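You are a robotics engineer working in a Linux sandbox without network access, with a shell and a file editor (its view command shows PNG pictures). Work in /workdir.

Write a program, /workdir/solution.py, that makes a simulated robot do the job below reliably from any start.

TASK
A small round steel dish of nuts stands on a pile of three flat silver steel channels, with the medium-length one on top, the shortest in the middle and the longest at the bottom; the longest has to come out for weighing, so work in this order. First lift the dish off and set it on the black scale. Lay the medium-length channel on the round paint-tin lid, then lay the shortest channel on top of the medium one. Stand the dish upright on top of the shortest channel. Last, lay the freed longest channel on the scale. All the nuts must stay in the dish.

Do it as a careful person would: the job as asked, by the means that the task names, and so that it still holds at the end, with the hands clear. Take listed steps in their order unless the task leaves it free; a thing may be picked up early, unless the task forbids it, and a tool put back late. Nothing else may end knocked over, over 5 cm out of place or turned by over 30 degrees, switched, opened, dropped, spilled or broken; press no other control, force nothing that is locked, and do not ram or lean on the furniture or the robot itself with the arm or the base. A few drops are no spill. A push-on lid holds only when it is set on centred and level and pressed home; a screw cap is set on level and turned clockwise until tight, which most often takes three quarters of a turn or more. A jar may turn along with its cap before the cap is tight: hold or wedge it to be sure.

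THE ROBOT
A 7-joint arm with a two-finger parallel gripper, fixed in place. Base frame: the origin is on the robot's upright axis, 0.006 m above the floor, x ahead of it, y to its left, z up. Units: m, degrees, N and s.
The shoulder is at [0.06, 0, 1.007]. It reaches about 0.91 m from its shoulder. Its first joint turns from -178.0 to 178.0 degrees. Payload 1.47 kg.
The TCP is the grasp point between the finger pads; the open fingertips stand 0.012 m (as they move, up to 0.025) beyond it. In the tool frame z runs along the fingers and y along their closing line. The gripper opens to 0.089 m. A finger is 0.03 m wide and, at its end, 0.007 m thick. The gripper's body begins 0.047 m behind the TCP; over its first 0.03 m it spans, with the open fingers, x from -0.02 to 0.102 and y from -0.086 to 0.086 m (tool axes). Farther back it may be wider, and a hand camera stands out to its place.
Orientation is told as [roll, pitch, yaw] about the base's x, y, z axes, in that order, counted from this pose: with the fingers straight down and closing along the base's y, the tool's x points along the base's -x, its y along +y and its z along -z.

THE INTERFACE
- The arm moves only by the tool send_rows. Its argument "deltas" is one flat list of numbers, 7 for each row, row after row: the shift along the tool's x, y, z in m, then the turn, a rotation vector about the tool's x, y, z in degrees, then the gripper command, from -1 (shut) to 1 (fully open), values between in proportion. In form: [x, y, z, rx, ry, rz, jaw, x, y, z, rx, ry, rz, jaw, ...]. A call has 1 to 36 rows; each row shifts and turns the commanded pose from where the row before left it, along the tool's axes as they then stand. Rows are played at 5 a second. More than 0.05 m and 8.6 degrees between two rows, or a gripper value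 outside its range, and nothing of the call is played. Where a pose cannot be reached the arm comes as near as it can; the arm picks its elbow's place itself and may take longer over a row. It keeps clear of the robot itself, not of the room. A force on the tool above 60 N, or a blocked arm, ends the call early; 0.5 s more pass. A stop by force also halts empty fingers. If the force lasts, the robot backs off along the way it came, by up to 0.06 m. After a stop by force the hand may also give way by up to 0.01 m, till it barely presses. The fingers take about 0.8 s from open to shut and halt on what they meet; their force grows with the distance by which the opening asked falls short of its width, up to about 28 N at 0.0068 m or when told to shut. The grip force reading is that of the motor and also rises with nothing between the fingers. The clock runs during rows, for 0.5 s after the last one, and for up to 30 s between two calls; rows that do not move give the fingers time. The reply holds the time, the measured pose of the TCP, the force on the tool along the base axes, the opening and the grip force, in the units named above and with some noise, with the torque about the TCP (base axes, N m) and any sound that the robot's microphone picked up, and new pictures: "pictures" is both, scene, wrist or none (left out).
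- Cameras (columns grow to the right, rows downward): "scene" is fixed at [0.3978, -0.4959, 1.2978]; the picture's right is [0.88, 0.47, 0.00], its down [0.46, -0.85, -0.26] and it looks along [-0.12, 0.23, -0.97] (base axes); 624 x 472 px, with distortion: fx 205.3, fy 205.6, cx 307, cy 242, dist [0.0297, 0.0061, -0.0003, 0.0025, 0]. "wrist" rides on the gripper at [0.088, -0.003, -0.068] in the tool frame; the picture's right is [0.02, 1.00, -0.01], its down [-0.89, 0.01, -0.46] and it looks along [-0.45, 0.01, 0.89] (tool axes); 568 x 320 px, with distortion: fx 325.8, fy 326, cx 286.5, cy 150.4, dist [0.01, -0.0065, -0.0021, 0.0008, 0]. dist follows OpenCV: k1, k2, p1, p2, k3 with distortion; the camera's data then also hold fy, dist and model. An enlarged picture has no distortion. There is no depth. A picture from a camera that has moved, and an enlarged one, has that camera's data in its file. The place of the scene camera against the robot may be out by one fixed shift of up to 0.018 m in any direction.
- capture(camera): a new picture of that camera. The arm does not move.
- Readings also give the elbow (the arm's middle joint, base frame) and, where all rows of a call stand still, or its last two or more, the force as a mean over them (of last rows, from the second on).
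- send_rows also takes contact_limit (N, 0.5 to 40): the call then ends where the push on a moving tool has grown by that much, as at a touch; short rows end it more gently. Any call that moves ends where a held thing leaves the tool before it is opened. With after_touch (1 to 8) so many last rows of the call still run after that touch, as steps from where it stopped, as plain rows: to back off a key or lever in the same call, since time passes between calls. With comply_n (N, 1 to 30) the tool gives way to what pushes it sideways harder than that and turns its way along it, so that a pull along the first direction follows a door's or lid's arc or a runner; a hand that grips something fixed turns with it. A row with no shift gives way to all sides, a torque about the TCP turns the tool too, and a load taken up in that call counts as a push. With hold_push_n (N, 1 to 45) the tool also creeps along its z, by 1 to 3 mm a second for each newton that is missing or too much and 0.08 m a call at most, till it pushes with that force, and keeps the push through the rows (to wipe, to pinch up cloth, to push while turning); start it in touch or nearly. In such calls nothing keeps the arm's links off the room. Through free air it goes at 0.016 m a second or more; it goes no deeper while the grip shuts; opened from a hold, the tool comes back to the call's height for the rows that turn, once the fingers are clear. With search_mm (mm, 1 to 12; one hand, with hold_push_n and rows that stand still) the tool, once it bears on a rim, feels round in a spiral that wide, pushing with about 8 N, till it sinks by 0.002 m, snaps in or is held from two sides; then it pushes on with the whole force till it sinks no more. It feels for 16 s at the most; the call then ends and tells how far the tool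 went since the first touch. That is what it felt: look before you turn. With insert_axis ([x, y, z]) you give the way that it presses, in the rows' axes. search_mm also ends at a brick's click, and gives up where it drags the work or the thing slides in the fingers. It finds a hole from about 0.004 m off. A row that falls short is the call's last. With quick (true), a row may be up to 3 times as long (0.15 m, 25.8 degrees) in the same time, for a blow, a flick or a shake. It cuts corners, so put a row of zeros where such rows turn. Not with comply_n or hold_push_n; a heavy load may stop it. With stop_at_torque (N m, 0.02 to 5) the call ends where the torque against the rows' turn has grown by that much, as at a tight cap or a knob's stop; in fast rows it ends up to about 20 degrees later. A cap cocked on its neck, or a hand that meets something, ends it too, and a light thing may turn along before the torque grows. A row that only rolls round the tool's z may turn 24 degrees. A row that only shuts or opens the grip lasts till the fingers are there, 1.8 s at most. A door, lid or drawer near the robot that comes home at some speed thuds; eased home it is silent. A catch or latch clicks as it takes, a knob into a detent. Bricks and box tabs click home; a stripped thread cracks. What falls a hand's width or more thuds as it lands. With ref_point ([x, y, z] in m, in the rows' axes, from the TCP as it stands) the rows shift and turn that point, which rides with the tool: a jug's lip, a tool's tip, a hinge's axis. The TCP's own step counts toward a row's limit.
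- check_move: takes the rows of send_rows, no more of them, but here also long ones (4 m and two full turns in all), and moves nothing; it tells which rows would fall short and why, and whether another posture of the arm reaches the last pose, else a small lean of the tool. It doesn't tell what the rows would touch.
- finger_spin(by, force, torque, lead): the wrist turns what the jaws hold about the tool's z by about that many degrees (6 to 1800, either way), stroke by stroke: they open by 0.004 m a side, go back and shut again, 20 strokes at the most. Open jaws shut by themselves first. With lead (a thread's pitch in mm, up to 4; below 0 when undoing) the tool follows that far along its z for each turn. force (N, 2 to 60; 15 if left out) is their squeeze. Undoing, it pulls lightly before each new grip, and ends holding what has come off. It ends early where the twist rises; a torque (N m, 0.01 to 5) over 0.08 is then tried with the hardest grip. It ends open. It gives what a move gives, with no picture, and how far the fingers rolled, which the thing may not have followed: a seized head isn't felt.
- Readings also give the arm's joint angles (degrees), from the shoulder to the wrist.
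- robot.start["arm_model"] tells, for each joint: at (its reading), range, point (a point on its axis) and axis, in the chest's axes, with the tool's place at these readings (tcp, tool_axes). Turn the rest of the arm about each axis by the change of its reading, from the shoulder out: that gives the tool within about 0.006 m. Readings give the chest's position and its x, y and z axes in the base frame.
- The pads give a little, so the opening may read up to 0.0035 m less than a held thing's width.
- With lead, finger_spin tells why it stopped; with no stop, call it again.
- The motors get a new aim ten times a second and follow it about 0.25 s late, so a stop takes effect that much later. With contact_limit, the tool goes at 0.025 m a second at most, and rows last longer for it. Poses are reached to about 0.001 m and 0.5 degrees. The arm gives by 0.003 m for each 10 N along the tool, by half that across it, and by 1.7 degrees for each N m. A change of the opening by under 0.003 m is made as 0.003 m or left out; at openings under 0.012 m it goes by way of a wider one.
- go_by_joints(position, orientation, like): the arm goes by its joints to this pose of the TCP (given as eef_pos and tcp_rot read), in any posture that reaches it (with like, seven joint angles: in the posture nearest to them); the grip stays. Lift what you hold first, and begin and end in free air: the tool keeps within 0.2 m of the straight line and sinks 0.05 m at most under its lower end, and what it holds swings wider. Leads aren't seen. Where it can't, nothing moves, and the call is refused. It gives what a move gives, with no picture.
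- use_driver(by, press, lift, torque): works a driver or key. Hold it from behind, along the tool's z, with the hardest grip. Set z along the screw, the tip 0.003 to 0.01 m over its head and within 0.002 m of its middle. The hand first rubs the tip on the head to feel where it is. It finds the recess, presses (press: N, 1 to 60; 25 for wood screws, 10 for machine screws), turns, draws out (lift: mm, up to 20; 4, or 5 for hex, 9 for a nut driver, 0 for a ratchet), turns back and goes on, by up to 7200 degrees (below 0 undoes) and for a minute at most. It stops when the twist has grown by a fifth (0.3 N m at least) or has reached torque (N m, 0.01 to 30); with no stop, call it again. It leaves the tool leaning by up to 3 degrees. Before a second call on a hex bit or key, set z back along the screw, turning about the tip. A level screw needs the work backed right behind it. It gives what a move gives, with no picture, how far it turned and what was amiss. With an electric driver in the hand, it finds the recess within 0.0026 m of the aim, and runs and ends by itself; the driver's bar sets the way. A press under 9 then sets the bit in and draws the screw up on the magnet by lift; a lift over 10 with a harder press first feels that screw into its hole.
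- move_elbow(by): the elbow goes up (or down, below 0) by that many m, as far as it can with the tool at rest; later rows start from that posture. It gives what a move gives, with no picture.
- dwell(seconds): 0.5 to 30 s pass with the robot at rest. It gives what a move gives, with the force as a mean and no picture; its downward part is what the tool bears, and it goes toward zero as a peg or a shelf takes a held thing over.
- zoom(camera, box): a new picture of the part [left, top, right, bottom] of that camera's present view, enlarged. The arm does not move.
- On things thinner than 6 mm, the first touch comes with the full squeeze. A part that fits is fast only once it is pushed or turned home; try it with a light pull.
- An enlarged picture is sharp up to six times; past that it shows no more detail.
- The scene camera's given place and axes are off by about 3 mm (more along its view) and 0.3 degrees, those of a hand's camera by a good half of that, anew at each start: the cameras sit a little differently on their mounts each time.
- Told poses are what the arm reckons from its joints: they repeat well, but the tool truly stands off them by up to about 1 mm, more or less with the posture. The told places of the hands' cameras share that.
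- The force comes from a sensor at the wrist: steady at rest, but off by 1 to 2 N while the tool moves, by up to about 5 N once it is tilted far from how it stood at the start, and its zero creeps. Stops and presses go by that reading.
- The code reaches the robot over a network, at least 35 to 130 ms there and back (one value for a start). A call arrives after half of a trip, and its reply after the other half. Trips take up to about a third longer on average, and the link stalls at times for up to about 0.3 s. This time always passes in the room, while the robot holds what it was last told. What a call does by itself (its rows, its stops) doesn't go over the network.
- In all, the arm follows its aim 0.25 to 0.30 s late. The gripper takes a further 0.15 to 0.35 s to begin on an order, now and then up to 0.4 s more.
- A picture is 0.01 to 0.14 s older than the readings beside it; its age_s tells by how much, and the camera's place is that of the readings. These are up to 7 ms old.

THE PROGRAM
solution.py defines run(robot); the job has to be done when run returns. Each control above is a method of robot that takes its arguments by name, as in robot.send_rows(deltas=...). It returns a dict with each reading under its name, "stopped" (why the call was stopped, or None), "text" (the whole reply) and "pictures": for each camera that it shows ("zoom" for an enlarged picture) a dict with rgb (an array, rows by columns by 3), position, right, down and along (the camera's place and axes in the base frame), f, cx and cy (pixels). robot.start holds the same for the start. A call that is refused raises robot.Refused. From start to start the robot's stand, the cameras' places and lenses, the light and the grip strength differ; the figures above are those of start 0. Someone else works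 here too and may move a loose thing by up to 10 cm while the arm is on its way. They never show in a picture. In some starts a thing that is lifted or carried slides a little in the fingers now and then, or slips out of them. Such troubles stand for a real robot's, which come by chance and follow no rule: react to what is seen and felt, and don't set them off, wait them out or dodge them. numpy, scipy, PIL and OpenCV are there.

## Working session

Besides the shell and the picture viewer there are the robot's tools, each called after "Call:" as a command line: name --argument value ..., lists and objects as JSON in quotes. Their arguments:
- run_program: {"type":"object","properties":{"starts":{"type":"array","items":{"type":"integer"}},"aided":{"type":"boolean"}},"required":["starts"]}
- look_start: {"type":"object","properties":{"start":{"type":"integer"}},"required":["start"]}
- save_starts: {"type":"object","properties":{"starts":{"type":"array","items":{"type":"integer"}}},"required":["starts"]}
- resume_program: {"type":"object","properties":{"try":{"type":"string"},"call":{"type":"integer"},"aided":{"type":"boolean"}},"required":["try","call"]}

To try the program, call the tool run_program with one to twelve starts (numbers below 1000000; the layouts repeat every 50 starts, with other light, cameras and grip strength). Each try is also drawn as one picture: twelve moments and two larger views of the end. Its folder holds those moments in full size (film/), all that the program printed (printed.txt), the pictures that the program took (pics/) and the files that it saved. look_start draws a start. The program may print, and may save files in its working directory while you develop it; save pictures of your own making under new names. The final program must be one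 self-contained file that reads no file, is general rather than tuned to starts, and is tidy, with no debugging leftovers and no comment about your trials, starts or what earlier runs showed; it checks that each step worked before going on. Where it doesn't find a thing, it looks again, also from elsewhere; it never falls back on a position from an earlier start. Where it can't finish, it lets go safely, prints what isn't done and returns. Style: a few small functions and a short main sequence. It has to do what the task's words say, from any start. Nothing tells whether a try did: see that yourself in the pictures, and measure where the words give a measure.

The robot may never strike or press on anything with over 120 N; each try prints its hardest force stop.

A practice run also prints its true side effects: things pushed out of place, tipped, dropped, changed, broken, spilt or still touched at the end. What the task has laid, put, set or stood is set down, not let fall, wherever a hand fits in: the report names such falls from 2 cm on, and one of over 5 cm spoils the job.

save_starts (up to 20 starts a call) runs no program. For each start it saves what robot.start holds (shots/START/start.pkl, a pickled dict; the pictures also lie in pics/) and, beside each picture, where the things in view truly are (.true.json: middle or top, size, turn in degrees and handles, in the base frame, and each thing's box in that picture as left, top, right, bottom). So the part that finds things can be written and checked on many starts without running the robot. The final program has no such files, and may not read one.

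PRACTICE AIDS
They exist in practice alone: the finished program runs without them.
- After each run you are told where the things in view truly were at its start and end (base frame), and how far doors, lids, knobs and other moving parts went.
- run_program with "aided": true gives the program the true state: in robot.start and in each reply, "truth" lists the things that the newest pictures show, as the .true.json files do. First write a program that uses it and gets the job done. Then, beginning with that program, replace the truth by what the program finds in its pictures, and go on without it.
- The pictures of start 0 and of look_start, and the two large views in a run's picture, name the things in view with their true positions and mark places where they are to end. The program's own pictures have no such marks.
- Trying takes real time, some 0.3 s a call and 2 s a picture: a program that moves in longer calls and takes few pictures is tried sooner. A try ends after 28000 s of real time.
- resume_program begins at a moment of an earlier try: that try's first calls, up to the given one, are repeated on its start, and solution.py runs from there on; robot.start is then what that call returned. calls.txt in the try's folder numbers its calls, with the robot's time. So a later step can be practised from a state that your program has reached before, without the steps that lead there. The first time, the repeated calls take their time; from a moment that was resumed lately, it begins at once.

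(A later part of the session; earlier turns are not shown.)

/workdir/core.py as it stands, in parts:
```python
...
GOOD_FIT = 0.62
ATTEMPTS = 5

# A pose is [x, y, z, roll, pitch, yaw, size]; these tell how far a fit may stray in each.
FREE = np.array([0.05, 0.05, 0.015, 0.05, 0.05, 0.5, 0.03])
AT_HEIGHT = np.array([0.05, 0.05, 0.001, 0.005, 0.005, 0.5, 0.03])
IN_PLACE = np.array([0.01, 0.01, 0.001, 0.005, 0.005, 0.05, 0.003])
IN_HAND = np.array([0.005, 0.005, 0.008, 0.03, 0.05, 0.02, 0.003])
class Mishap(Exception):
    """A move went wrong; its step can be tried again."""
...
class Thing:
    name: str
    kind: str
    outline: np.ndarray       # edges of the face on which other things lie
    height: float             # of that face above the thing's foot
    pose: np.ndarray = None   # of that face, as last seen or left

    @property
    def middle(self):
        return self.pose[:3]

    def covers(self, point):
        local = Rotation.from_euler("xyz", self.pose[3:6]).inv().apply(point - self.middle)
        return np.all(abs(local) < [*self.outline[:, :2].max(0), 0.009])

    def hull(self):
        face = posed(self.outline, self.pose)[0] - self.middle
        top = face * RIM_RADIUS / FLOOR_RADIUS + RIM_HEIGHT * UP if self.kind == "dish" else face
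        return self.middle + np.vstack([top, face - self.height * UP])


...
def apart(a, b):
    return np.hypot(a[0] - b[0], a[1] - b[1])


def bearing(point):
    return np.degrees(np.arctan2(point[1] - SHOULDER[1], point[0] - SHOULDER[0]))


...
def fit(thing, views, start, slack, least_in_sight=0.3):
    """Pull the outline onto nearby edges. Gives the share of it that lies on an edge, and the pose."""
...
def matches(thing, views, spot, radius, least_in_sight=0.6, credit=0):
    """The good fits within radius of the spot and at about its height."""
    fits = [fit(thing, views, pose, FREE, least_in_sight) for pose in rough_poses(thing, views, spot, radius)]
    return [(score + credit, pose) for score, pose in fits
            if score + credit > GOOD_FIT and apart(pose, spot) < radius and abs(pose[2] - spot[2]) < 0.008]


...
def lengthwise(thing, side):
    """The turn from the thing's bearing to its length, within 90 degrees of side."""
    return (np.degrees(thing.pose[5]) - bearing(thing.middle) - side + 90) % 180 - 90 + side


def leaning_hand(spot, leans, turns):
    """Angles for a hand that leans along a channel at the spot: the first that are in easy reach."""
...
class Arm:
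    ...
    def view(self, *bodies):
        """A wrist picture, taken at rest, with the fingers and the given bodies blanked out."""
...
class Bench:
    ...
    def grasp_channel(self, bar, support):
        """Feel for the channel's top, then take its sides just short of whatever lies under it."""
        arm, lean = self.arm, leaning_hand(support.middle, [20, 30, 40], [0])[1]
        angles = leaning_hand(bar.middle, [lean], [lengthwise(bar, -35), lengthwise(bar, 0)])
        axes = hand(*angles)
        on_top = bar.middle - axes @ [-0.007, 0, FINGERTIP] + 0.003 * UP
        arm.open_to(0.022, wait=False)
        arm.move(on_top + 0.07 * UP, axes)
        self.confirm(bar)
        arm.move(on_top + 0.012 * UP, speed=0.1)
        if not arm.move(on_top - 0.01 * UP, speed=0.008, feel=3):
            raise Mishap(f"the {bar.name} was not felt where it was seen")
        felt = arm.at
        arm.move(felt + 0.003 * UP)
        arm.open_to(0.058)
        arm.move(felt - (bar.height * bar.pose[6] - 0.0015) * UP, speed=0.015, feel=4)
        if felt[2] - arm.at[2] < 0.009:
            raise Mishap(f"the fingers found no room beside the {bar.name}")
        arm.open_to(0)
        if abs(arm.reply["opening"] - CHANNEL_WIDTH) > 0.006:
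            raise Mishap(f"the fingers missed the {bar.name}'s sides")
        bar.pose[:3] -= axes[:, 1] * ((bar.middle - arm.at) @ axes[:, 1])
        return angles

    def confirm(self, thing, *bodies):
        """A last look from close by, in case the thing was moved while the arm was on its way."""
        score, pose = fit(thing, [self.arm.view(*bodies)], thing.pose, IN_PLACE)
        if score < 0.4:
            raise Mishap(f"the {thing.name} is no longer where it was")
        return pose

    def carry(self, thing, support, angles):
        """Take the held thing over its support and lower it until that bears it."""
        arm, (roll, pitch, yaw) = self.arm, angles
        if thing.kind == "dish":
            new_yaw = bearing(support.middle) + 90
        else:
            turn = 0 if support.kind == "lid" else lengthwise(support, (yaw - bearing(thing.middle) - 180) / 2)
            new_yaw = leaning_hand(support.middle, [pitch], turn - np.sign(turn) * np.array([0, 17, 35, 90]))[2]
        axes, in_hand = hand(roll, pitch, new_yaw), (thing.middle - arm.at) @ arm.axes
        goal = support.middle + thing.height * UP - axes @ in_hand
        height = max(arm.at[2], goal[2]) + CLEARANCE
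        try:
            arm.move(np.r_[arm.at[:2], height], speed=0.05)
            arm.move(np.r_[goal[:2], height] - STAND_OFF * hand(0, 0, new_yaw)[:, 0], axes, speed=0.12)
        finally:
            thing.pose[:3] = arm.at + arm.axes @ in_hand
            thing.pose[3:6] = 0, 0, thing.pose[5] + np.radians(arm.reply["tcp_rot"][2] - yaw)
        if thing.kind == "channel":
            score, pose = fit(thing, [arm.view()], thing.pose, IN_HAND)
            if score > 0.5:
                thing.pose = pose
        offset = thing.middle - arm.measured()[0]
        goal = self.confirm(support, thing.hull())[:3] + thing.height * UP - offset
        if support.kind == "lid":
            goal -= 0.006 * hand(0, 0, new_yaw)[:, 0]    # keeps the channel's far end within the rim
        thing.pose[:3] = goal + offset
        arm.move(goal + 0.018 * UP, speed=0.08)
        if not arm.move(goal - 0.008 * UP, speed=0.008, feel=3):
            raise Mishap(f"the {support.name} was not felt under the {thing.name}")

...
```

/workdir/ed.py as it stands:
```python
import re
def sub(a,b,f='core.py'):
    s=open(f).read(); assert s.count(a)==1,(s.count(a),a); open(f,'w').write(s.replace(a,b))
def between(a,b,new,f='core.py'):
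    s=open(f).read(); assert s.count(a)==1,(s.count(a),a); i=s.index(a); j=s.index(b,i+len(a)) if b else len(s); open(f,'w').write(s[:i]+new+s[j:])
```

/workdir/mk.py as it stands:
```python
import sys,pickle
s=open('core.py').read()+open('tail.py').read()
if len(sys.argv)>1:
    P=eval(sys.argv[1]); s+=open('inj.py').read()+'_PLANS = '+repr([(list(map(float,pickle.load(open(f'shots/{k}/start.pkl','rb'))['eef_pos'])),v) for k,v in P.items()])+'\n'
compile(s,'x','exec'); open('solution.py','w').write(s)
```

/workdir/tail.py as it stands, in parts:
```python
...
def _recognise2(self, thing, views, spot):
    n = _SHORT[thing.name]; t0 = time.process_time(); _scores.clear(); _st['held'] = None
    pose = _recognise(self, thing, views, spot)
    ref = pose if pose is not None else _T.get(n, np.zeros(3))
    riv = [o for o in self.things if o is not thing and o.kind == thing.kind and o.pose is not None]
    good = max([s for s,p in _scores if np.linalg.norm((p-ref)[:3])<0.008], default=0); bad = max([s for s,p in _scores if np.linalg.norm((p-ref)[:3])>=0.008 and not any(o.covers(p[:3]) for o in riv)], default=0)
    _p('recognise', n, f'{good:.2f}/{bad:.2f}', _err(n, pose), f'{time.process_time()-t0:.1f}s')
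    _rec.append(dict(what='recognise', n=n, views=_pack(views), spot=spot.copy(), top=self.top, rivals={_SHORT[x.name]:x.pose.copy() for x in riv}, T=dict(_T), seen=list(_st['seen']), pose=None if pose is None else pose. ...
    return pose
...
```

```bash
cd /workdir && for s in 54 55; do echo == $s; awk '/inject.*M/{p=1} p' runs/013_start$s/log.txt | cut -c1-135 | head -32; done; echo == 56;  awk '/inject.*dish., 3/{p=1} p' runs/013_start56/log.txt | cut -c1-135 | head -10; echo == 57;  awk '/inject.*M/{p=1} p' runs/013_start57/log.txt | cut -c1-135 | head -24
```

```text
== 54
 124.9 #54 !!inject ('drop', 'M', 1, 0.02)
 130.3 #56 confirm M 0.85 err [ 1.9 -0.3 -1.2] dyaw -0.3 tilt 1.1 size 0.997 (true tilt 0) shift [ 0.1 -2.4 -0.5]
 133.8 #58 touch [0.4379, -0.4386, 0.83] [0.3, -0.1, 0.8] 0.0216
 143.9 #64 !!MOVED S [ 7. -7. -9.] tilt 28.0
 158.2 #71 recognise lid 0.96/0.70 err [ 2.7  1.6 -0.9] dyaw 0.0 tilt 3.2 size 0.998 (true tilt 2) 2.2s
 168.3 #75 recognise M 0.83/0.69 err [  2.    1.4 -14.3] dyaw -0.1 tilt 1.7 size 1.000 (true tilt 180) !! 1.9s
 179.2 #79 recognise M 0.90/0.63 err [  1.    1.6 -14.1] dyaw -1.4 tilt 1.1 size 0.996 (true tilt 180) !! 1.9s
 184.5 #81 confirm M 0.98 err [  1.4  -1.1 -14.8] dyaw 0.2 tilt 0.9 size 0.994 (true tilt 180) !! shift [ 0.3 -2.7 -0.8]
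 187.6 #83 touch [0.397, -0.3985, 0.7872] [0.0, 0.2, -0.1] 0.0211
 191.5 #86 touch [0.3967, -0.3991, 0.7826] [0.1, 0.1, 0.8] 0.0581
 204.1 #92 recognise lid 0.97/0.72 at [ 0.2557 -0.6722  0.7608] yaw 2.3 tilt 3.2 size 0.998 2.1s
 214.9 #96 recognise M 0.91/0.66 at [ 0.4    -0.3953  0.7548] yaw 227.3 tilt 2.2 size 0.996 2.0s
 220.3 #98 confirm M 0.97 at [ 0.4005 -0.3984  0.7541] yaw 228.4 tilt 2.1 size 0.995 shift [ 0.5 -3.1 -0.7]
 221.5 #99 !!MOVED M [ 5.  5. -2.] tilt 180.0
 223.4 #100 touch [0.4019, -0.394, 0.7874] [-0.1, 0.2, 0.7] 0.0216
 225.8 #102 !!MOVED M [-5. 12. -2.] tilt 180.0
 226.9 #103 touch [0.4024, -0.3942, 0.792] [0.3, -0.4, 2.9] 0.0587
 239.3 #109 recognise lid 0.98/0.65 err [ 2.6  1.6 -1.5] dyaw 0.0 tilt 3.1 size 0.998 (true tilt 2) 2.1s
 250.2 #113 recognise M 0.85/0.63 err [  2.9   0.9 -13.8] dyaw -0.1 tilt 1.8 size 0.995 (true tilt 180) !! 1.9s
 255.5 #115 confirm M 0.99 err [  2.1  -1.4 -14.5] dyaw 0.0 tilt 1.7 size 0.993 (true tilt 180) !! shift [-0.8 -2.3 -0.7]
 257.9 #117 touch [0.3959, -0.3808, 0.7974] [-0.4, 0.3, 3.2] 0.022
 269.8 #124 hand M 0.92 err [  2.    1.2 -15.4] dyaw 0.2 tilt 1.3 size 0.995 (true tilt 180) !! shift [ 1.6 -0.9 -3. ]
 270.6 #125 confirm lid 1.00 err [ 1.5  1.9 -2. ] dyaw 0.0 tilt 3.1 size 0.997 (true tilt 2) shift [-1.   0.2 -0.5]
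 284.8 #130 touch [0.3956, -0.3808, 0.7822] [-0.2, 0.3, 0.7] 0.0367
 298.7 #137 recognise lid 0.97/0.68 err [ 2.7  1.7 -1.2] dyaw 0.0 tilt 3.2 size 0.998 (true tilt 2) 2.3s
 309.8 #141 recognise M 0.92/0.64 err [  0.7   2.3 -13.7] dyaw -0.7 tilt 1.5 size 0.995 (true tilt 180) !! 2.0s
 315.4 #143 confirm M 0.97 err [  1.2  -1.1 -14.7] dyaw 0.7 tilt 1.4 size 0.993 (true tilt 180) !! shift [ 0.5 -3.3 -0.9]
 317.7 #145 touch [0.3946, -0.3812, 0.7975] [0.3, 0.0, 1.9] 0.022
 329.3 #152 hand M 0.84 err [  1.3   0.8 -14.7] dyaw 0.6 tilt 1.6 size 0.995 (true tilt 180) !! shift [ 0.8 -0.3 -0.5]
 330.1 #153 confirm lid 1.00 err [ 1.6  1.9 -1.8] dyaw 0.0 tilt 3.1 size 0.997 (true tilt 2) shift [-1.2  0.1 -0.6]
 344.5 #158 touch [0.3942, -0.3814, 0.783] [0.0, 0.0, 0.2] 0.0367
 351.5 #162 END
== 55
  78.3 #33 !!inject ('drop', 'M', 1, 0.1)
  83.9 #35 confirm M 0.82 err [ 2.2 -0.2 -2.8] dyaw -0.1 tilt 1.6 size 1.005 (true tilt 0) shift [-0.3 -2.1 -0.1]
  87.6 #37 touch [0.4376, -0.5114, 0.8464] [0.4, -0.2, 1.1] 0.0215
 113.9 #51 recognise lid 0.92/0.62 at [ 0.2489 -0.7316  0.7766] yaw -0.2 tilt 3.1 size 1.000 2.3s
 123.9 #55 recognise M 0.87/0.62 at [ 0.3197 -0.542   0.7788] yaw 259.9 tilt 3.4 size 0.982 2.0s
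 134.6 #59 recognise M 0.83/0.60 at [ 0.3199 -0.541   0.7827] yaw 260.0 tilt 4.2 size 0.961 2.0s
 139.1 #61 confirm M 0.95 at [ 0.3205 -0.5462  0.7804] yaw 258.9 tilt 4.2 size 0.956 shift [ 0.6 -5.2 -2.2]
 142.7 #63 touch [0.3191, -0.54, 0.8138] [0.2, 0.0, -0.6] 0.0208
 145.4 #65 !!MOVED M [ 8. -1. -3.] tilt 180.0
 149.2 #67 !!MOVED M [-8.  1.  0.] tilt 180.0
 153.9 #70 hand M 0.73 err [ 3.8 -2.  -6.9] dyaw 1.5 tilt 2.1 size 0.960 (true tilt 180) !! shift [ 0.9 -3.  -4.5]
 154.8 #71 confirm lid 0.98 err [ 3.3  1.4 -2. ] dyaw 0.0 tilt 3.1 size 1.000 (true tilt 2) shift [-0.5  0.   0.4]
 160.1 #73 touch [0.2441, -0.7217, 0.8113] [0.1, -0.3, 0.3] 0.037
 172.4 #80 recognise M 0.77/0.63 err [  6.5   0.5 -17.5] dyaw 0.9 tilt 2.0 size 1.030 (true tilt 178) !! 1.9s
 172.4 #80 base lid 0.76 err [ 2.2  1.1 -5.3] dyaw 0.0 tilt 1.7 size 1.000 (true tilt 2) due [-2.3 -7.4 12.1]
 172.4 #80 !!stands NOT ['lid', 'M'] true offset [-2.  8. 16.] tilt 178.0
 182.2 #84 recognise lid 0.84/0.54 err [ 4.9  0.9 -2.4] dyaw 0.0 tilt 1.9 size 1.001 (true tilt 2) 2.3s
 192.3 #88 recognise M 0.77/0.65 err [  6.7   0.5 -16.7] dyaw 0.9 tilt 1.3 size 1.027 (true tilt 178) !! 2.0s
 196.9 #90 confirm M 0.86 err [  3.8   0.4 -15.7] dyaw 0.4 tilt 1.2 size 1.029 (true tilt 178) !! shift [-2.9 -0.   1. ]
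 199.6 #92 touch [0.2485, -0.7239, 0.8242] [-0.4, 0.2, 2.7] 0.0215
 206.0 #96 !!MOVED M [4. 1. 0.] tilt 178.0
 209.3 #99 hand M 0.86 err [  3.    2.4 -17.9] dyaw 0.2 tilt 1.2 size 1.027 (true tilt 178) !! shift [ 1.2  1.9 -1.5]
 210.2 #100 confirm lid 0.99 err [ 4.3  1.2 -2.1] dyaw 0.0 tilt 1.9 size 1.001 (true tilt 2) shift [-0.6  0.4  0.3]
 221.6 #105 touch [0.249, -0.7236, 0.8084] [0.3, -0.4, 0.5] 0.0373
 234.1 #112 recognise lid 0.80/0.56 err [ 3.5  0.6 -1.8] dyaw 0.0 tilt 3.2 size 1.001 (true tilt 2) 2.2s
 244.1 #116 recognise M 0.73/0.62 err [  5.7   1.3 -16.7] dyaw 1.5 tilt 1.9 size 1.016 (true tilt 178) !! 1.9s
 248.7 #118 confirm M 0.90 err [  3.2   1.2 -15.9] dyaw 1.0 tilt 1.9 size 1.017 (true tilt 178) !! shift [-2.4 -0.   0.8]
 251.3 #120 touch [0.253, -0.7239, 0.824] [-0.2, -0.5, 2.3] 0.0215
 258.0 #124 !!MOVED M [5. 1. 1.] tilt 178.0
 261.4 #127 hand M 0.83 err [  3.1   2.  -16.6] dyaw -0.2 tilt 0.5 size 1.015 (true tilt 178) !! shift [ 2.5 -0.3  0.2]
 262.3 #128 confirm lid 0.98 err [ 3.6  1.8 -1.6] dyaw 0.0 tilt 3.2 size 1.001 (true tilt 2) shift [0.1 0.1 0.1]
 275.2 #133 touch [0.2527, -0.7236, 0.8087] [0.3, -0.2, 0.7] 0.0373
== 56
 363.9 #169 !!inject ('support', 'dish', 3, 0.0, 0.05)
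 369.3 #171 confirm dish 1.00 err [ 5.3  0.1 -5.5] dyaw 0.0 tilt 0.4 size 0.996 (true tilt 0) shift [ 3.9 -2.4 -1.9]
 374.8 #174 !!MOVED dish [-1.  4.  0.] tilt 0.0
 381.6 #177 confirm S 0.47 err [ 2.4 50.  -0.7] dyaw 2.6 tilt 1.8 size 0.983 (true tilt 2) !! shift [-1.2 -0.8  0.2]
 387.0 #179 touch [0.1899, -0.5103, 0.8381] [-0.1, -0.1, 0.3] 0.0059
 390.7 #182 !! send_rows ['heard: thud, thud'] [-54.2, -6.9, -21.5, 137.7, -5.9, 26.9, 94.4]
 400.8 #186 recognise dish 0.00/0.52 !!None 1.5s
 406.0 #188 sighting dish 0.56 at [ 0.1861 -0.6504  0.7696] yaw 0.3 tilt 0.0 size 1.002
 410.0 #190 sighting dish 0.76 at [ 0.2468 -0.6374  0.7695] yaw 0.0 tilt 0.1 size 1.003
 419.2 #194 recognise dish 0.00/0.51 !!None 1.6s
== 57
  77.0 #33 !!inject ('drop', 'M', 1, 0.2)
  82.4 #35 confirm M 0.75 err [-1.  -3.5 -1. ] dyaw -0.3 tilt 1.0 size 0.986 (true tilt 0) shift [-2.6 -3.5  0.1]
  85.9 #37 touch [0.4119, -0.4424, 0.8444] [-0.5, -0.3, 0.8] 0.022
 112.1 #51 recognise lid 0.77/0.62 at [ 0.2035 -0.572   0.7735] yaw 1.9 tilt 1.3 size 0.999 2.3s
 122.4 #55 recognise M 0.97/0.74 at [ 0.2755 -0.5142  0.7881] yaw 277.4 tilt 8.7 size 0.988 2.0s
 126.6 #57 confirm M 1.00 err [ 3.2 -1.2  0.3] dyaw 0.1 tilt 8.7 size 0.986 (true tilt 11) shift [-0.4 -0.9 -0.8]
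 130.3 #59 touch [0.2745, -0.5129, 0.8181] [-0.1, -0.2, 1.2] 0.0217
 140.2 #66 hand M 0.89 err [ 2.9 -0.3 -2.1] dyaw 0.1 tilt 1.2 size 0.987 (true tilt 11) shift [ 2.2  0.9 -3.6]
 141.0 #67 confirm lid 0.97 err [ 1.6  1.2 -2.5] dyaw 0.0 tilt 1.3 size 0.996 (true tilt 0) shift [-0.9  1.2 -1.9]
 145.2 #69 touch [0.1968, -0.5637, 0.8101] [0.3, -0.7, 0.0] 0.0387
 157.4 #76 recognise M 0.86/0.57 at [ 0.2002 -0.5647  0.7909] yaw 283.4 tilt 1.0 size 0.988 2.0s
 157.4 #76 base lid 0.89 at [ 0.2028 -0.5732  0.7757] yaw 2.6 tilt 1.3 size 0.999 due [ 2.6 -8.5  0.8]
 157.4 #76 stands ['lid', 'M']
 167.8 #80 recognise S 0.89/0.63 at [ 0.411  -0.4438  0.7988] yaw 225.0 tilt 1.9 size 0.982 1.7s
 167.8 #80 !!inject ('aside', 'S', 1, 0.008)
 172.9 #82 confirm S 0.83 err [-0.6 -2.6 -0.5] dyaw 0.1 tilt 1.9 size 0.983 (true tilt 0) shift [-2.7 -2.8  0.7]
 176.6 #84 touch [0.4114, -0.4433, 0.8287] [0.1, -0.3, 0.8] 0.0217
 188.0 #91 hand S 0.77 err [ 1.8 -0.5 -0.7] dyaw -0.4 tilt 3.7 size 0.982 (true tilt 1) shift [ 2.  -1.7  0.4]
 188.8 #92 confirm M 0.75 err [ 1.6 -0.1  0.7] dyaw -0.3 tilt 1.0 size 0.988 (true tilt 0) shift [-0.6  0.6 -0.2]
 194.4 #95 touch [0.1883, -0.564, 0.8205] [0.3, -0.2, 0.0] 0.0372
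 206.6 #102 recognise S 0.72/0.64 at [ 0.3129 -0.4977  0.8325] yaw 45.3 tilt 5.2 size 0.884 1.7s
 216.3 #106 recognise S 0.00/0.54 !!None 1.8s
 221.5 #108 sighting S 0.83 at [ 0.3636 -0.491   0.7777] yaw 44.7 tilt 0.0 size 1.035
 231.3 #112 recognise S 0.00/0.61 !!None 1.7s
```

```bash
cd /workdir && python3 - <<'E'
from ed import *
sub('''            turn = 0 if support.kind == "lid" else lengthwise(support, (yaw - bearing(thing.middle) - 180) / 2)
            new_yaw = leaning_hand(support.middle, [pitch], turn - np.sign(turn) * np.array([0, 17, 35, 90]))[2]
''','''            turn = -22 if support.kind == "lid" else lengthwise(support, (yaw - bearing(thing.middle) - 180) / 2)
            new_yaw = leaning_hand(support.middle, [pitch], turn - np.copysign(SKEWS[support.kind], turn))[2]
''')
sub("[20, 30, 40], [0])","[20, 30, 40], [22])")
sub('''ATTEMPTS = 5
''','''ATTEMPTS = 5

# Degrees by which a channel may be turned against its support, the best first. One channel is
# laid across another, since in line a few millimetres would take a leg off the edge.
SKEWS = {"lid": [0, 22], "channel": [45, 90], "scale": [0, 17, 35, 90]}
''')
sub('''            if score + credit > GOOD_FIT and apart(pose, spot) < radius and abs(pose[2] - spot[2]) < 0.008]''','''            if score + credit > GOOD_FIT and abs(pose[6] - 1) < 0.08
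            and apart(pose, spot) < radius and abs(pose[2] - spot[2]) < 0.008]''')
between('    def confirm(self','    def carry(','''    def confirm(self, thing, *bodies):
        """A last look from close by, in case the thing was moved while the arm was on its way.

        A place that was doubted before, and then found right by a new search, is trusted.
        """
        score, pose = fit(thing, [self.arm.view(*bodies)], thing.pose, IN_PLACE)
        if score > 0.57:
            return pose
        if thing.doubted_at is not None and apart(thing.doubted_at, thing.middle) < 0.005:
            return thing.pose
        thing.doubted_at = thing.middle.copy()
        raise Mishap(f"the {thing.name} is no longer where it was")

''')
sub('''    pose: np.ndarray = None   # of that face, as last seen or left
''','''    pose: np.ndarray = None   # of that face, as last seen or left
    doubted_at: np.ndarray = None
''')
E
python3 mk.py; rm -rf runs/00[2-7]*/pics runs/008*/pics
```

```text
(no output)
```

Call:
run_program --starts '[59,61,63,64,65,66,67,68,69,100]'

```text
start 59: the program ran to its end; ended at 287 s after 134 calls; force stops 0; side effects: none; picture: runs/014_start59/film.png
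truly, at the start (base frame, m): nut dish middle [0.438, -0.505, 0.82], turned -139.0 degrees; parts scale pan top [0.636, -0.355, 0.776], turned -121.0 degrees; punched channel middle [0.438, -0.505, 0.798], turned -139.0 degrees; paint tin lid middle [0.286, -0.675, 0.764], turned -166.0 degrees; punched channel middle [0.438, -0.505, 0.782], turned -139.0 degrees; punched channel middle [0.438, -0.505, 0.766], turned -139.0 degrees; nut middle [0.443, -0.525, 0.813], turned 114.0 degrees; nut middle [0.459, -0.509, 0.813], turned 137.0 degrees; parts scale tare button middle [0.519, -0.348, 0.777], slid to -0.0 (shut 0.0, open 0.002); parts scale middle [0.621, -0.346, 0.767], turned -121.0 degrees
truly, at the end (base frame, m): nut dish middle [0.288, -0.671, 0.813], turned -154.0 degrees; parts scale pan top [0.636, -0.355, 0.776], turned -121.0 degrees; punched channel middle [0.285, -0.669, 0.775], turned -94.0 degrees; paint tin lid middle [0.286, -0.675, 0.764], turned -166.0 degrees; punched channel middle [0.636, -0.357, 0.784], turned -121.0 degrees; parts scale tare button middle [0.519, -0.348, 0.777], slid to -0.0 (shut 0.0, open 0.002); nut middle [0.285, -0.69, 0.807], turned 99.0 degrees
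truly, parts that move: parts scale tare button slides from 0 (shut) to 2 (open) mm: -0 at the start, -0 to -0 on the way, -0 at the end

start 61: the program ran to its end; ended at 462 s after 203 calls; force stops 0; side effects: none; picture: runs/014_start61/film.png
truly, at the start (base frame, m): nut dish middle [0.492, -0.467, 0.827], turned -129.0 degrees; parts scale pan top [0.677, -0.29, 0.782], turned -114.0 degrees; punched channel middle [0.492, -0.467, 0.804], turned -129.0 degrees; paint tin lid middle [0.318, -0.717, 0.77], turned -174.0 degrees; punched channel middle [0.492, -0.467, 0.788], turned -129.0 degrees; punched channel middle [0.492, -0.467, 0.772], turned -129.0 degrees; nut middle [0.471, -0.469, 0.819], turned -144.0 degrees; nut middle [0.478, -0.483, 0.819], turned 101.0 degrees; nut middle [0.48, -0.449, 0.819], turned -167.0 degrees; nut middle [0.5, -0.486, 0.819], turned 124.0 degrees; nut middle [0.502, -0.449, 0.819], turned 170.0 degrees; nut middle [0.513, -0.468, 0.819], turned 147.0 degrees
truly, at the end (base frame, m): nut dish middle [0.306, -0.721, 0.819], turned -143.0 degrees; parts scale pan top [0.677, -0.29, 0.782], turned -114.0 degrees; punched channel middle [0.317, -0.713, 0.781], turned -92.0 degrees; paint tin lid middle [0.318, -0.718, 0.77], turned -174.0 degrees; punched channel middle [0.676, -0.29, 0.79], turned -114.0 degrees; parts scale tare button middle [0.559, -0.298, 0.783], slid to -0.0 (shut 0.0, open 0.002)
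truly, parts that move: parts scale tare button slides from 0 (shut) to 2 (open) mm: -0 at the start, -0 to -0 on the way, -0 at the end
The dish does not lie well yet.
Moving the dish: the shortest channel is no longer where it was
Moving the dish: the shortest channel is no longer where it was

start 63: the program ran to its end; ended at 296 s after 134 calls; force stops 0; side effects: none; picture: runs/014_start63/film.png
truly, at the start (base frame, m): nut dish middle [0.459, -0.497, 0.828], turned -134.0 degrees; parts scale pan top [0.658, -0.334, 0.784], turned -134.0 degrees; punched channel middle [0.459, -0.497, 0.806], turned -134.0 degrees; paint tin lid middle [0.229, -0.693, 0.771], turned -79.0 degrees; punched channel middle [0.459, -0.497, 0.79], turned -134.0 degrees; punched channel middle [0.459, -0.497, 0.774], turned -134.0 degrees; parts scale tare button middle [0.545, -0.3, 0.785], slid to -0.0 (shut 0.0, open 0.002); nut middle [0.449, -0.478, 0.821], turned -172.0 degrees; nut middle [0.471, -0.48, 0.821], turned 165.0 degrees; nut middle [0.438, -0.497, 0.821], turned -149.0 degrees; nut middle [0.444, -0.512, 0.821], turned 96.0 degrees; nut middle [0.48, -0.5, 0.821], turned 142.0 degrees; nut middle [0.466, -0.517, 0.821], turned 119.0 degrees; parts scale middle [0.645, -0.321, 0.775], turned -134.0 degrees
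truly, at the end (base frame, m): nut dish middle [0.23, -0.691, 0.821], turned -158.0 degrees; parts scale pan top [0.658, -0.334, 0.784], turned -134.0 degrees; punched channel middle [0.23, -0.69, 0.782], turned -98.0 degrees; paint tin lid middle [0.229, -0.693, 0.771], turned -79.0 degrees; punched channel middle [0.657, -0.334, 0.792], turned -117.0 degrees; nut middle [0.225, -0.671, 0.813], turned 165.0 degrees; nut middle [0.206, -0.683, 0.813], turned -172.0 degrees; nut middle [0.245, -0.68, 0.814], turned 141.0 degrees; parts scale tare button middle [0.545, -0.3, 0.785], slid to -0.0 (shut 0.0, open 0.002); nut middle [0.206, -0.698, 0.813], turned 73.0 degrees; nut middle [0.244, -0.702, 0.814], turned 116.0 degrees
truly, parts that move: parts scale tare button slides from 0 (shut) to 2 (open) mm: -0 at the start, -0 to -0 on the way, -0 at the end

start 64: the program ran to its end; ended at 343 s after 158 calls; force stops 0; side effects: none; picture: runs/014_start64/film.png
truly, at the start (base frame, m): nut dish middle [0.484, -0.456, 0.823], turned -136.0 degrees; parts scale pan top [0.673, -0.291, 0.778], turned -123.0 degrees; punched channel middle [0.484, -0.456, 0.8], turned -136.0 degrees; paint tin lid middle [0.303, -0.656, 0.767], turned -119.0 degrees; punched channel middle [0.484, -0.456, 0.784], turned -136.0 degrees; punched channel middle [0.484, -0.456, 0.768], turned -136.0 degrees; nut middle [0.463, -0.455, 0.815], turned -151.0 degrees; nut middle [0.475, -0.437, 0.815], turned -174.0 degrees; nut middle [0.469, -0.47, 0.815], turned 94.0 degrees; nut middle [0.496, -0.439, 0.815], turned 163.0 degrees; nut middle [0.49, -0.476, 0.815], turned 117.0 degrees; nut middle [0.505, -0.459, 0.815], turned 140.0 degrees
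truly, at the end (base frame, m): nut dish middle [0.309, -0.655, 0.816], turned -152.0 degrees; parts scale pan top [0.673, -0.291, 0.778], turned -123.0 degrees; punched channel middle [0.302, -0.651, 0.778], turned -92.0 degrees; paint tin lid middle [0.303, -0.657, 0.766], turned -119.0 degrees; punched channel middle [0.302, -0.651, 0.794], turned -46.0 degrees; punched channel middle [0.674, -0.292, 0.786], turned -107.0 degrees; nut middle [0.304, -0.635, 0.808], turned 170.0 degrees; nut middle [0.286, -0.648, 0.808], turned -167.0 degrees; parts scale tare button middle [0.556, -0.28, 0.779], slid to -0.0 (shut 0.0, open 0.002); nut middle [0.325, -0.643, 0.809], turned 147.0 degrees; nut middle [0.287, -0.664, 0.809], turned 78.0 degrees; nut middle [0.326, -0.664, 0.81], turned 124.0 degrees; nut middle [0.306, -0.675, 0.81], turned 101.0 degrees
truly, parts that move: parts scale tare button slides from 0 (shut) to 2 (open) mm: -0 at the start, -0 to -0 on the way, -0 at the end
Moving the dish: the shortest channel was not felt under the dish

start 65: the program ran to its end; ended at 307 s after 134 calls; force stops 0; side effects: none; picture: runs/014_start65/film.png
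truly, at the start (base frame, m): nut dish middle [0.462, -0.425, 0.821], turned -130.0 degrees; parts scale pan top [0.625, -0.237, 0.776], turned -114.0 degrees; punched channel middle [0.462, -0.425, 0.798], turned -130.0 degrees; paint tin lid middle [0.315, -0.64, 0.765], turned 174.0 degrees; punched channel middle [0.462, -0.425, 0.782], turned -130.0 degrees; punched channel middle [0.462, -0.425, 0.766], turned -130.0 degrees; nut middle [0.451, -0.408, 0.814], turned -168.0 degrees; nut middle [0.441, -0.427, 0.814], turned -145.0 degrees; nut middle [0.473, -0.407, 0.814], turned 169.0 degrees; nut middle [0.448, -0.442, 0.814], turned 100.0 degrees; parts scale tare button middle [0.507, -0.246, 0.778], slid to -0.0 (shut 0.0, open 0.002); nut middle [0.483, -0.427, 0.814], turned 146.0 degrees; nut middle [0.47, -0.445, 0.814], turned 123.0 degrees; parts scale middle [0.608, -0.23, 0.767], turned -114.0 degrees
truly, at the end (base frame, m): nut dish middle [0.316, -0.632, 0.814], turned -147.0 degrees; parts scale pan top [0.625, -0.237, 0.776], turned -114.0 degrees; punched channel middle [0.314, -0.634, 0.776], turned -90.0 degrees; paint tin lid middle [0.316, -0.64, 0.765], turned 173.0 degrees; punched channel middle [0.312, -0.633, 0.792], turned -46.0 degrees; punched channel middle [0.625, -0.238, 0.784], turned -114.0 degrees; parts scale tare button middle [0.507, -0.246, 0.778], slid to -0.0 (shut 0.0, open 0.002); nut middle [0.31, -0.612, 0.806], turned 175.0 degrees; nut middle [0.294, -0.627, 0.807], turned -163.0 degrees; nut middle [0.331, -0.618, 0.807], turned 152.0 degrees; nut middle [0.297, -0.642, 0.807], turned 83.0 degrees; nut middle [0.334, -0.639, 0.808], turned 128.0 degrees; nut middle [0.316, -0.652, 0.808], turned 105.0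 degrees
truly, parts that move: parts scale tare button slides from 0 (shut) to 2 (open) mm: -0 at the start, -0 to -0 on the way, -0 at the end

start 66: the program ran to its end; ended at 354 s after 158 calls; force stops 0; side effects: none; picture: runs/014_start66/film.png
truly, at the start (base frame, m): nut dish middle [0.451, -0.417, 0.828], turned -133.0 degrees; parts scale pan top [0.646, -0.235, 0.783], turned -123.0 degrees; punched channel middle [0.451, -0.417, 0.805], turned -133.0 degrees; paint tin lid middle [0.341, -0.628, 0.771], turned -106.0 degrees; punched channel middle [0.451, -0.417, 0.789], turned -133.0 degrees; punched channel middle [0.451, -0.417, 0.773], turned -133.0 degrees; parts scale tare button middle [0.529, -0.224, 0.784], slid to -0.0 (shut 0.0, open 0.002); parts scale middle [0.631, -0.225, 0.774], turned -123.0 degrees; nut middle [0.441, -0.398, 0.821], turned -171.0 degrees; nut middle [0.462, -0.399, 0.821], turned 166.0 degrees; nut middle [0.43, -0.417, 0.821], turned -148.0 degrees; nut middle [0.471, -0.419, 0.821], turned 143.0 degrees; nut middle [0.436, -0.432, 0.821], turned 97.0 degrees; nut middle [0.458, -0.436, 0.821], turned 120.0 degrees
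truly, at the end (base frame, m): nut dish middle [0.34, -0.624, 0.821], turned -145.0 degrees; parts scale pan top [0.646, -0.235, 0.783], turned -123.0 degrees; punched channel middle [0.337, -0.62, 0.782], turned -88.0 degrees; paint tin lid middle [0.341, -0.628, 0.771], turned -106.0 degrees; punched channel middle [0.646, -0.234, 0.791], turned -123.0 degrees; parts scale tare button middle [0.529, -0.224, 0.784], slid to -0.0 (shut 0.0, open 0.002); nut middle [0.335, -0.605, 0.814], turned 180.0 degrees; nut middle [0.321, -0.622, 0.814], turned -153.0 degrees; nut middle [0.354, -0.612, 0.813], turned 156.0 degrees; nut middle [0.323, -0.638, 0.814], turned 91.0 degrees; nut middle [0.359, -0.634, 0.813], turned 135.0 degrees; nut middle [0.343, -0.647, 0.814], turned 115.0 degrees
truly, parts that move: parts scale tare button slides from 0 (shut) to 2 (open) mm: -0 at the start, -0 to -0 on the way, -0 at the end
Moving the medium channel: the medium channel is no longer where it was
Moving the shortest channel: the shortest channel is no longer where it was

start 67: the program ran to its end; ended at 407 s after 193 calls; force stops 0; side effects: none; picture: runs/014_start67/film.png
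truly, at the start (base frame, m): nut dish middle [0.472, -0.435, 0.829], turned -134.0 degrees; parts scale pan top [0.664, -0.282, 0.784], turned -141.0 degrees; punched channel middle [0.472, -0.435, 0.806], turned -134.0 degrees; paint tin lid middle [0.277, -0.666, 0.772], turned -175.0 degrees; punched channel middle [0.472, -0.435, 0.79], turned -134.0 degrees; punched channel middle [0.472, -0.435, 0.774], turned -134.0 degrees
truly, at the end (base frame, m): nut dish middle [0.282, -0.65, 0.822], turned -148.0 degrees; parts scale pan top [0.664, -0.282, 0.784], turned -141.0 degrees; punched channel middle [0.278, -0.663, 0.783], turned -94.0 degrees; paint tin lid middle [0.277, -0.667, 0.772], turned -176.0 degrees; punched channel middle [0.277, -0.666, 0.799], turned -48.0 degrees; punched channel middle [0.472, -0.435, 0.774], turned -134.0 degrees; nut middle [0.276, -0.632, 0.815], turned 172.0 degrees; nut middle [0.261, -0.648, 0.814], turned -159.0 degrees; nut middle [0.298, -0.642, 0.816], turned 147.0 degrees; nut middle [0.265, -0.666, 0.814], turned 85.0 degrees; nut middle [0.301, -0.667, 0.815], turned 125.0 degrees; nut middle [0.283, -0.679, 0.815], turned 104.0 degrees
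truly, parts that move: parts scale tare button slides from 0 (shut) to 2 (open) mm: -0 at the start, -0 to -0 on the way, -0 at the end
The dish does not lie well yet.
Moving the dish: the shortest channel is no longer where it was
Moving the dish: the shortest channel was not felt under the dish
Moving the dish: the shortest channel is no longer where it was
Moving the dish: the shortest channel was not felt under the dish
Stopped: the dish does not lie well after 5 attempts. Not done: dish onto shortest channel, longest channel onto scale

start 68: the program ran to its end; ended at 285 s after 137 calls; force stops 0; side effects: none; picture: runs/014_start68/film.png
truly, at the start (base frame, m): nut dish middle [0.517, -0.471, 0.821], turned -133.0 degrees; parts scale pan top [0.69, -0.301, 0.776], turned -114.0 degrees; punched channel middle [0.517, -0.471, 0.798], turned -133.0 degrees; paint tin lid middle [0.411, -0.673, 0.764], turned -119.0 degrees; punched channel middle [0.517, -0.471, 0.782], turned -133.0 degrees; punched channel middle [0.517, -0.471, 0.766], turned -133.0 degrees
truly, at the end (base frame, m): nut dish middle [0.415, -0.671, 0.814], turned -143.0 degrees; punched channel middle [0.412, -0.668, 0.775], turned -84.0 degrees; paint tin lid middle [0.411, -0.673, 0.764], turned -119.0 degrees; punched channel middle [0.411, -0.669, 0.791], turned -39.0 degrees; punched channel middle [0.69, -0.302, 0.784], turned -97.0 degrees; nut middle [0.43, -0.655, 0.806], turned 156.0 degrees; nut middle [0.408, -0.651, 0.807], turned 179.0 degrees; nut middle [0.434, -0.677, 0.806], turned 134.0 degrees; nut middle [0.393, -0.667, 0.807], turned -157.0 degrees; nut middle [0.416, -0.691, 0.807], turned 110.0 degrees; nut middle [0.396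, -0.682, 0.807], turned 88.0 degrees; painted bracket middle [0.577, -0.837, 0.786], turned 91.0 degrees; wide bolt strap middle [0.737, -0.707, 0.764], turned -62.0 degrees; parts scale tare button middle [0.573, -0.309, 0.778], slid to -0.0 (shut 0.0, open 0.002); painted bracket middle [0.8, -0.656, 0.773], turned 106.0 degrees; parts scale middle [0.674, -0.293, 0.767], turned -114.0 degrees
truly, parts that move: parts scale tare button slides from 0 (shut) to 2 (open) mm: -0 at the start, -0 to -0 on the way, -0 at the end
CRASH =0.008 and not any(o.covers(p[:3]) for o in riv)], default=0)
                                                        ~^~~~
ValueError: operands could not be broadcast together with shapes (7,) (3,)

start 69: the program ran to its end; ended at 294 s after 134 calls; force stops 0; side effects: none; picture: runs/014_start69/film.png
truly, at the start (base frame, m): nut dish middle [0.409, -0.525, 0.814], turned -142.0 degrees; parts scale pan top [0.6, -0.386, 0.769], turned -150.0 degrees; punched channel middle [0.409, -0.525, 0.791], turned -142.0 degrees; paint tin lid middle [0.203, -0.733, 0.757], turned -87.0 degrees; punched channel middle [0.409, -0.525, 0.775], turned -142.0 degrees; punched channel middle [0.409, -0.525, 0.759], turned -142.0 degrees; parts scale tare button middle [0.5, -0.324, 0.77], slid to -0.0 (shut 0.0, open 0.002); parts scale middle [0.591, -0.37, 0.76], turned -150.0 degrees; nut middle [0.402, -0.506, 0.806], turned -180.0 degrees; nut middle [0.423, -0.51, 0.806], turned 157.0 degrees; nut middle [0.388, -0.523, 0.806], turned -157.0 degrees; nut middle [0.429, -0.531, 0.806], turned 134.0 degrees; nut middle [0.393, -0.538, 0.806], turned 88.0 degrees
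truly, at the end (base frame, m): nut dish middle [0.208, -0.732, 0.807], turned -160.0 degrees; parts scale pan top [0.6, -0.386, 0.769], turned -150.0 degrees; punched channel middle [0.202, -0.729, 0.768], turned -101.0 degrees; paint tin lid middle [0.203, -0.733, 0.757], turned -87.0 degrees; punched channel middle [0.202, -0.73, 0.784], turned -56.0 degrees; punched channel middle [0.598, -0.387, 0.777], turned -132.0 degrees; parts scale tare button middle [0.5, -0.324, 0.77], slid to -0.0 (shut 0.0, open 0.002)
truly, parts that move: parts scale tare button slides from 0 (shut) to 2 (open) mm: -0 at the start, -0 to -0 on the way, -0 at the end

start 100: the program ran to its end; ended at 290 s after 134 calls; force stops 0; side effects: none; picture: runs/014_start100/film.png
truly, at the start (base frame, m): nut dish middle [0.467, -0.419, 0.816], turned -129.0 degrees; parts scale pan top [0.626, -0.234, 0.772], turned -145.0 degrees; punched channel middle [0.467, -0.419, 0.794], turned -129.0 degrees; paint tin lid middle [0.361, -0.648, 0.76], turned 173.0 degrees; punched channel middle [0.467, -0.419, 0.778], turned -129.0 degrees; punched channel middle [0.467, -0.419, 0.762], turned -129.0 degrees; parts scale tare button middle [0.522, -0.18, 0.773], slid to -0.0 (shut 0.0, open 0.002); nut middle [0.455, -0.402, 0.809], turned -167.0 degrees; nut middle [0.477, -0.401, 0.809], turned 170.0 degrees; parts scale middle [0.616, -0.219, 0.763], turned -145.0 degrees; nut middle [0.446, -0.421, 0.809], turned -144.0 degrees; nut middle [0.488, -0.42, 0.809], turned 147.0 degrees; nut middle [0.454, -0.436, 0.809], turned 101.0 degrees; nut middle [0.475, -0.438, 0.809], turned 124.0 degrees
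truly, at the end (base frame, m): nut dish middle [0.368, -0.643, 0.809], turned -144.0 degrees; parts scale pan top [0.626, -0.234, 0.772], turned -145.0 degrees; punched channel middle [0.362, -0.643, 0.771], turned -87.0 degrees; paint tin lid middle [0.362, -0.648, 0.76], turned 173.0 degrees; punched channel middle [0.626, -0.234, 0.78], turned -145.0 degrees; parts scale tare button middle [0.522, -0.18, 0.773], slid to -0.0 (shut 0.0, open 0.002); nut middle [0.361, -0.623, 0.802], turned 178.0 degrees; nut middle [0.345, -0.639, 0.803], turned -159.0 degrees; nut middle [0.382, -0.629, 0.801], turned 155.0 degrees; nut middle [0.349, -0.654, 0.803], turned 86.0 degrees; nut middle [0.386, -0.65, 0.801], turned 131.0 degrees
truly, parts that move: parts scale tare button slides from 0 (shut) to 2 (open) mm: -0 at the start, -0 to -0 on the way, -0 at the end
```

```bash
cd /workdir && sed -i 's/_T.get(n, np.zeros(3))/_T.get(n, np.zeros(7))/' tail.py; for s in 61 64 67 68; do echo == $s; awk '/stands .*M.\]/{p=1} p' runs/014_start$s/log.txt | grep -E "base|dish|confirm S|recognise S|NOT" | cut -c1-150 | sed -n 3,14p; done; echo == 66; grep -E "confirm [MS]" runs/014_start66/log.txt | cut -c1-130
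```

```text
== 61
 174.7 #79 recognise S 0.82/0.64 at [ 0.3175 -0.7115  0.8053] yaw 312.9 tilt 2.9 size 1.012 2.2s
 174.7 #79 base lid 0.95 at [ 0.3196 -0.7168  0.7732] yaw 2.1 tilt 2.1 size 0.999 due [ 2.1 -5.2 -0.1]
 185.4 #83 recognise dish 1.00/0.76 at [ 0.6779 -0.2871  0.7833] yaw -2.2 tilt 0.8 size 0.998 1.4s
 191.7 #85 confirm dish 1.00 at [ 0.6801 -0.2889  0.7829] yaw -2.2 tilt 0.4 size 0.997 shift [ 2.2 -1.8 -0.4]
 206.4 #91 confirm S 0.93 at [ 0.3172 -0.714   0.8048] yaw 313.6 tilt 2.9 size 1.012 shift [-0.3 -2.4 -0.5]
 228.0 #100 recognise dish 1.00/0.80 at [ 0.3189 -0.7104  0.8072] yaw -2.7 tilt 2.5 size 0.999 1.5s
 228.0 #100 base lid 0.88 at [ 0.3188 -0.7162  0.7799] yaw -2.6 tilt 1.2 size 0.998 due [-0.1 -5.8  8.6]
 228.0 #100 !!stands NOT ['lid', 'M', 'S', 'dish']
 238.3 #104 recognise S 0.55/0.59 at [ 0.3094 -0.7281  0.8019] yaw 146.0 tilt 4.1 size 0.965 2.2s
 238.3 #104 base lid 0.76 at [ 0.312  -0.7136  0.7754] yaw -1.1 tilt 4.5 size 1.000 due [ 2.6 14.5  5.5]
 248.5 #108 recognise dish 1.00/0.78 at [ 0.319  -0.7104  0.8069] yaw 2.2 tilt 2.5 size 0.999 1.5s
 253.9 #110 confirm dish 0.99 at [ 0.3189 -0.7132  0.8063] yaw 2.2 tilt 2.2 size 0.998 shift [-0.1 -2.8 -0.5]
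== 64
 163.9 #79 recognise S 0.84/0.68 at [ 0.3051 -0.6502  0.8015] yaw 313.7 tilt 2.9 size 1.006 2.0s
 163.9 #79 base lid 0.95 at [ 0.3051 -0.6559  0.7713] yaw -3.4 tilt 2.0 size 0.998 due [ 0.  -5.7  1.8]
 174.2 #83 recognise dish 1.00/0.67 at [ 0.6733 -0.2868  0.7808] yaw -0.0 tilt 0.6 size 1.006 1.6s
 179.6 #85 confirm dish 1.00 at [ 0.6756 -0.2883  0.7805] yaw -0.0 tilt 0.4 size 1.005 shift [ 2.3 -1.5 -0.3]
 192.1 #91 confirm S 0.95 at [ 0.3055 -0.653   0.8014] yaw 313.7 tilt 2.9 size 1.006 shift [ 0.5 -2.8 -0.1]
 221.5 #103 recognise S 0.84/0.68 at [ 0.3047 -0.6498  0.8011] yaw 313.7 tilt 2.5 size 1.006 2.0s
 221.5 #103 base lid 0.98 at [ 0.3047 -0.6564  0.771 ] yaw -2.2 tilt 1.8 size 0.999 due [-0.  -6.6  1.9]
 231.7 #107 recognise dish 1.00/0.75 at [ 0.6706 -0.2827  0.7808] yaw 0.0 tilt 0.7 size 1.006 1.5s
 236.9 #109 confirm dish 1.00 at [ 0.6732 -0.2839  0.7806] yaw 0.0 tilt 0.4 size 1.005 shift [ 2.6 -1.3 -0.2]
 249.1 #115 confirm S 0.95 at [ 0.3051 -0.6526  0.8013] yaw 313.9 tilt 2.6 size 1.006 shift [ 0.4 -2.8  0.2]
 267.5 #124 recognise dish 1.00/0.59 at [ 0.3108 -0.6546  0.8046] yaw 0.0 tilt 2.6 size 1.006 1.9s
 267.5 #124 base lid 0.93 at [ 0.3045 -0.6558  0.7754] yaw -1.2 tilt 1.2 size 0.998 due [-6.3 -1.2  6.8]
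== 67
 166.4 #79 recognise S 0.82/0.68 at [ 0.2787 -0.6652  0.8082] yaw 312.3 tilt 4.5 size 1.015 2.1s
 166.4 #79 base lid 0.99 at [ 0.2783 -0.6656  0.7747] yaw -0.7 tilt 2.5 size 0.999 due [-0.4 -0.4 -1.5]
 176.7 #83 recognise dish 1.00/0.83 at [ 0.6638 -0.279   0.7863] yaw 0.0 tilt 0.3 size 1.004 1.7s
 182.1 #85 confirm dish 1.00 at [ 0.6669 -0.2796  0.7862] yaw 0.0 tilt 0.1 size 1.004 shift [ 3.1 -0.6 -0.1]
 194.7 #91 confirm S 0.93 at [ 0.2804 -0.6682  0.8068] yaw 311.6 tilt 4.4 size 1.014 shift [ 1.7 -3.  -1.4]
 213.4 #100 recognise dish 1.00/0.73 at [ 0.2797 -0.6645  0.8091] yaw 0.0 tilt 2.1 size 1.006 1.6s
 213.4 #100 base lid 0.86 at [ 0.2785 -0.665   0.7822] yaw -0.1 tilt 2.5 size 1.000 due [-1.2 -0.5  9.1]
 213.4 #100 !!stands NOT ['lid', 'M', 'S', 'dish']
 222.9 #104 recognise S 0.62/0.59 at [ 0.2617 -0.6497  0.8079] yaw 68.9 tilt 1.7 size 1.038 2.3s
 222.9 #104 base lid 0.66 at [ 0.2709 -0.6624  0.7809] yaw 0.4 tilt 7.1 size 1.005 due [  9.2 -12.7   5. ]
 233.1 #108 recognise dish 1.00/0.75 at [ 0.2795 -0.6644  0.8092] yaw 0.1 tilt 2.0 size 1.005 1.5s
 238.5 #110 confirm dish 1.00 at [ 0.2815 -0.6668  0.8091] yaw 0.1 tilt 1.9 size 1.005 shift [ 2.  -2.4 -0.1]
== 68
 161.8 #79 recognise S 0.85/0.67 at [ 0.4126 -0.6704  0.8   ] yaw 320.7 tilt 0.7 size 1.005 2.1s
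 161.8 #79 base lid 1.00 at [ 0.4124 -0.6741  0.7673] yaw 0.3 tilt 0.9 size 1.002 due [-0.1 -3.7 -0.7]
 171.7 #83 recognise dish 1.00/0.75 at [ 0.69   -0.3     0.7799] yaw -0.0 tilt 0.7 size 1.003 1.5s
 176.9 #85 confirm dish 1.00 at [ 0.6882 -0.3023  0.7789] yaw -0.0 tilt 0.5 size 1.001 shift [-1.9 -2.2 -1. ]
 188.4 #91 confirm S 0.91 at [ 0.4096 -0.6712  0.7997] yaw 321.1 tilt 0.7 size 1.005 shift [-3.  -0.8 -0.3]
 206.3 #100 recognise dish 1.00/0.57 at [ 0.4156 -0.672   0.8025] yaw 0.0 tilt 1.3 size 1.004 1.4s
 206.3 #100 base lid 0.99 at [ 0.4124 -0.6741  0.7739] yaw -0.4 tilt 2.2 size 1.001 due [-3.1 -2.2  7.4]
 206.3 #100 stands ['lid', 'M', 'S', 'dish']
 266.0 #129 base scale 1.07 at [ 0.6922 -0.3005  0.7772] yaw 246.3 tilt 0.3 size 0.999 due [0.7 2.1 0.1]
 275.8 #133 recognise dish 1.00/0.70 at [ 0.4158 -0.6718  0.8022] yaw 0.0 tilt 1.2 size 1.004 1.4s
 275.8 #133 base lid 0.88 at [ 0.4126 -0.6738  0.777 ] yaw -1.8 tilt 1.1 size 0.998 due [-3.2 -1.9 10.8]
 275.8 #133 !!stands NOT ['lid', 'M', 'S', 'dish']
== 66
  84.9 #35 confirm M 0.47 at [ 0.4535 -0.4148  0.8149] yaw 226.6 tilt 1.4 size 0.974 shift [ 0.6  1.9 -0.4]
 114.0 #47 confirm M 0.51 at [ 0.4547 -0.413   0.814 ] yaw 226.6 tilt 0.6 size 0.972 shift [ 1.6  3.9 -0.6]
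 164.1 #72 confirm S 0.31 at [ 0.4546 -0.4136  0.8002] yaw 226.5 tilt 2.7 size 0.970 shift [ 1.3  2.9 -0.1]
 193.2 #84 confirm S 0.32 at [ 0.4549 -0.4133  0.7995] yaw 226.5 tilt 1.5 size 0.969 shift [ 1.6  3.2 -0.1]
 209.9 #94 confirm M 0.92 at [ 0.3388 -0.6191  0.7894] yaw 272.2 tilt 1.3 size 0.977 shift [-0.8  1.6 -2.9]
 255.5 #115 confirm S 0.89 at [ 0.3407 -0.6245  0.8066] yaw 317.7 tilt 3.6 size 0.989 shift [-4.1 -1.1 -2.8]
```

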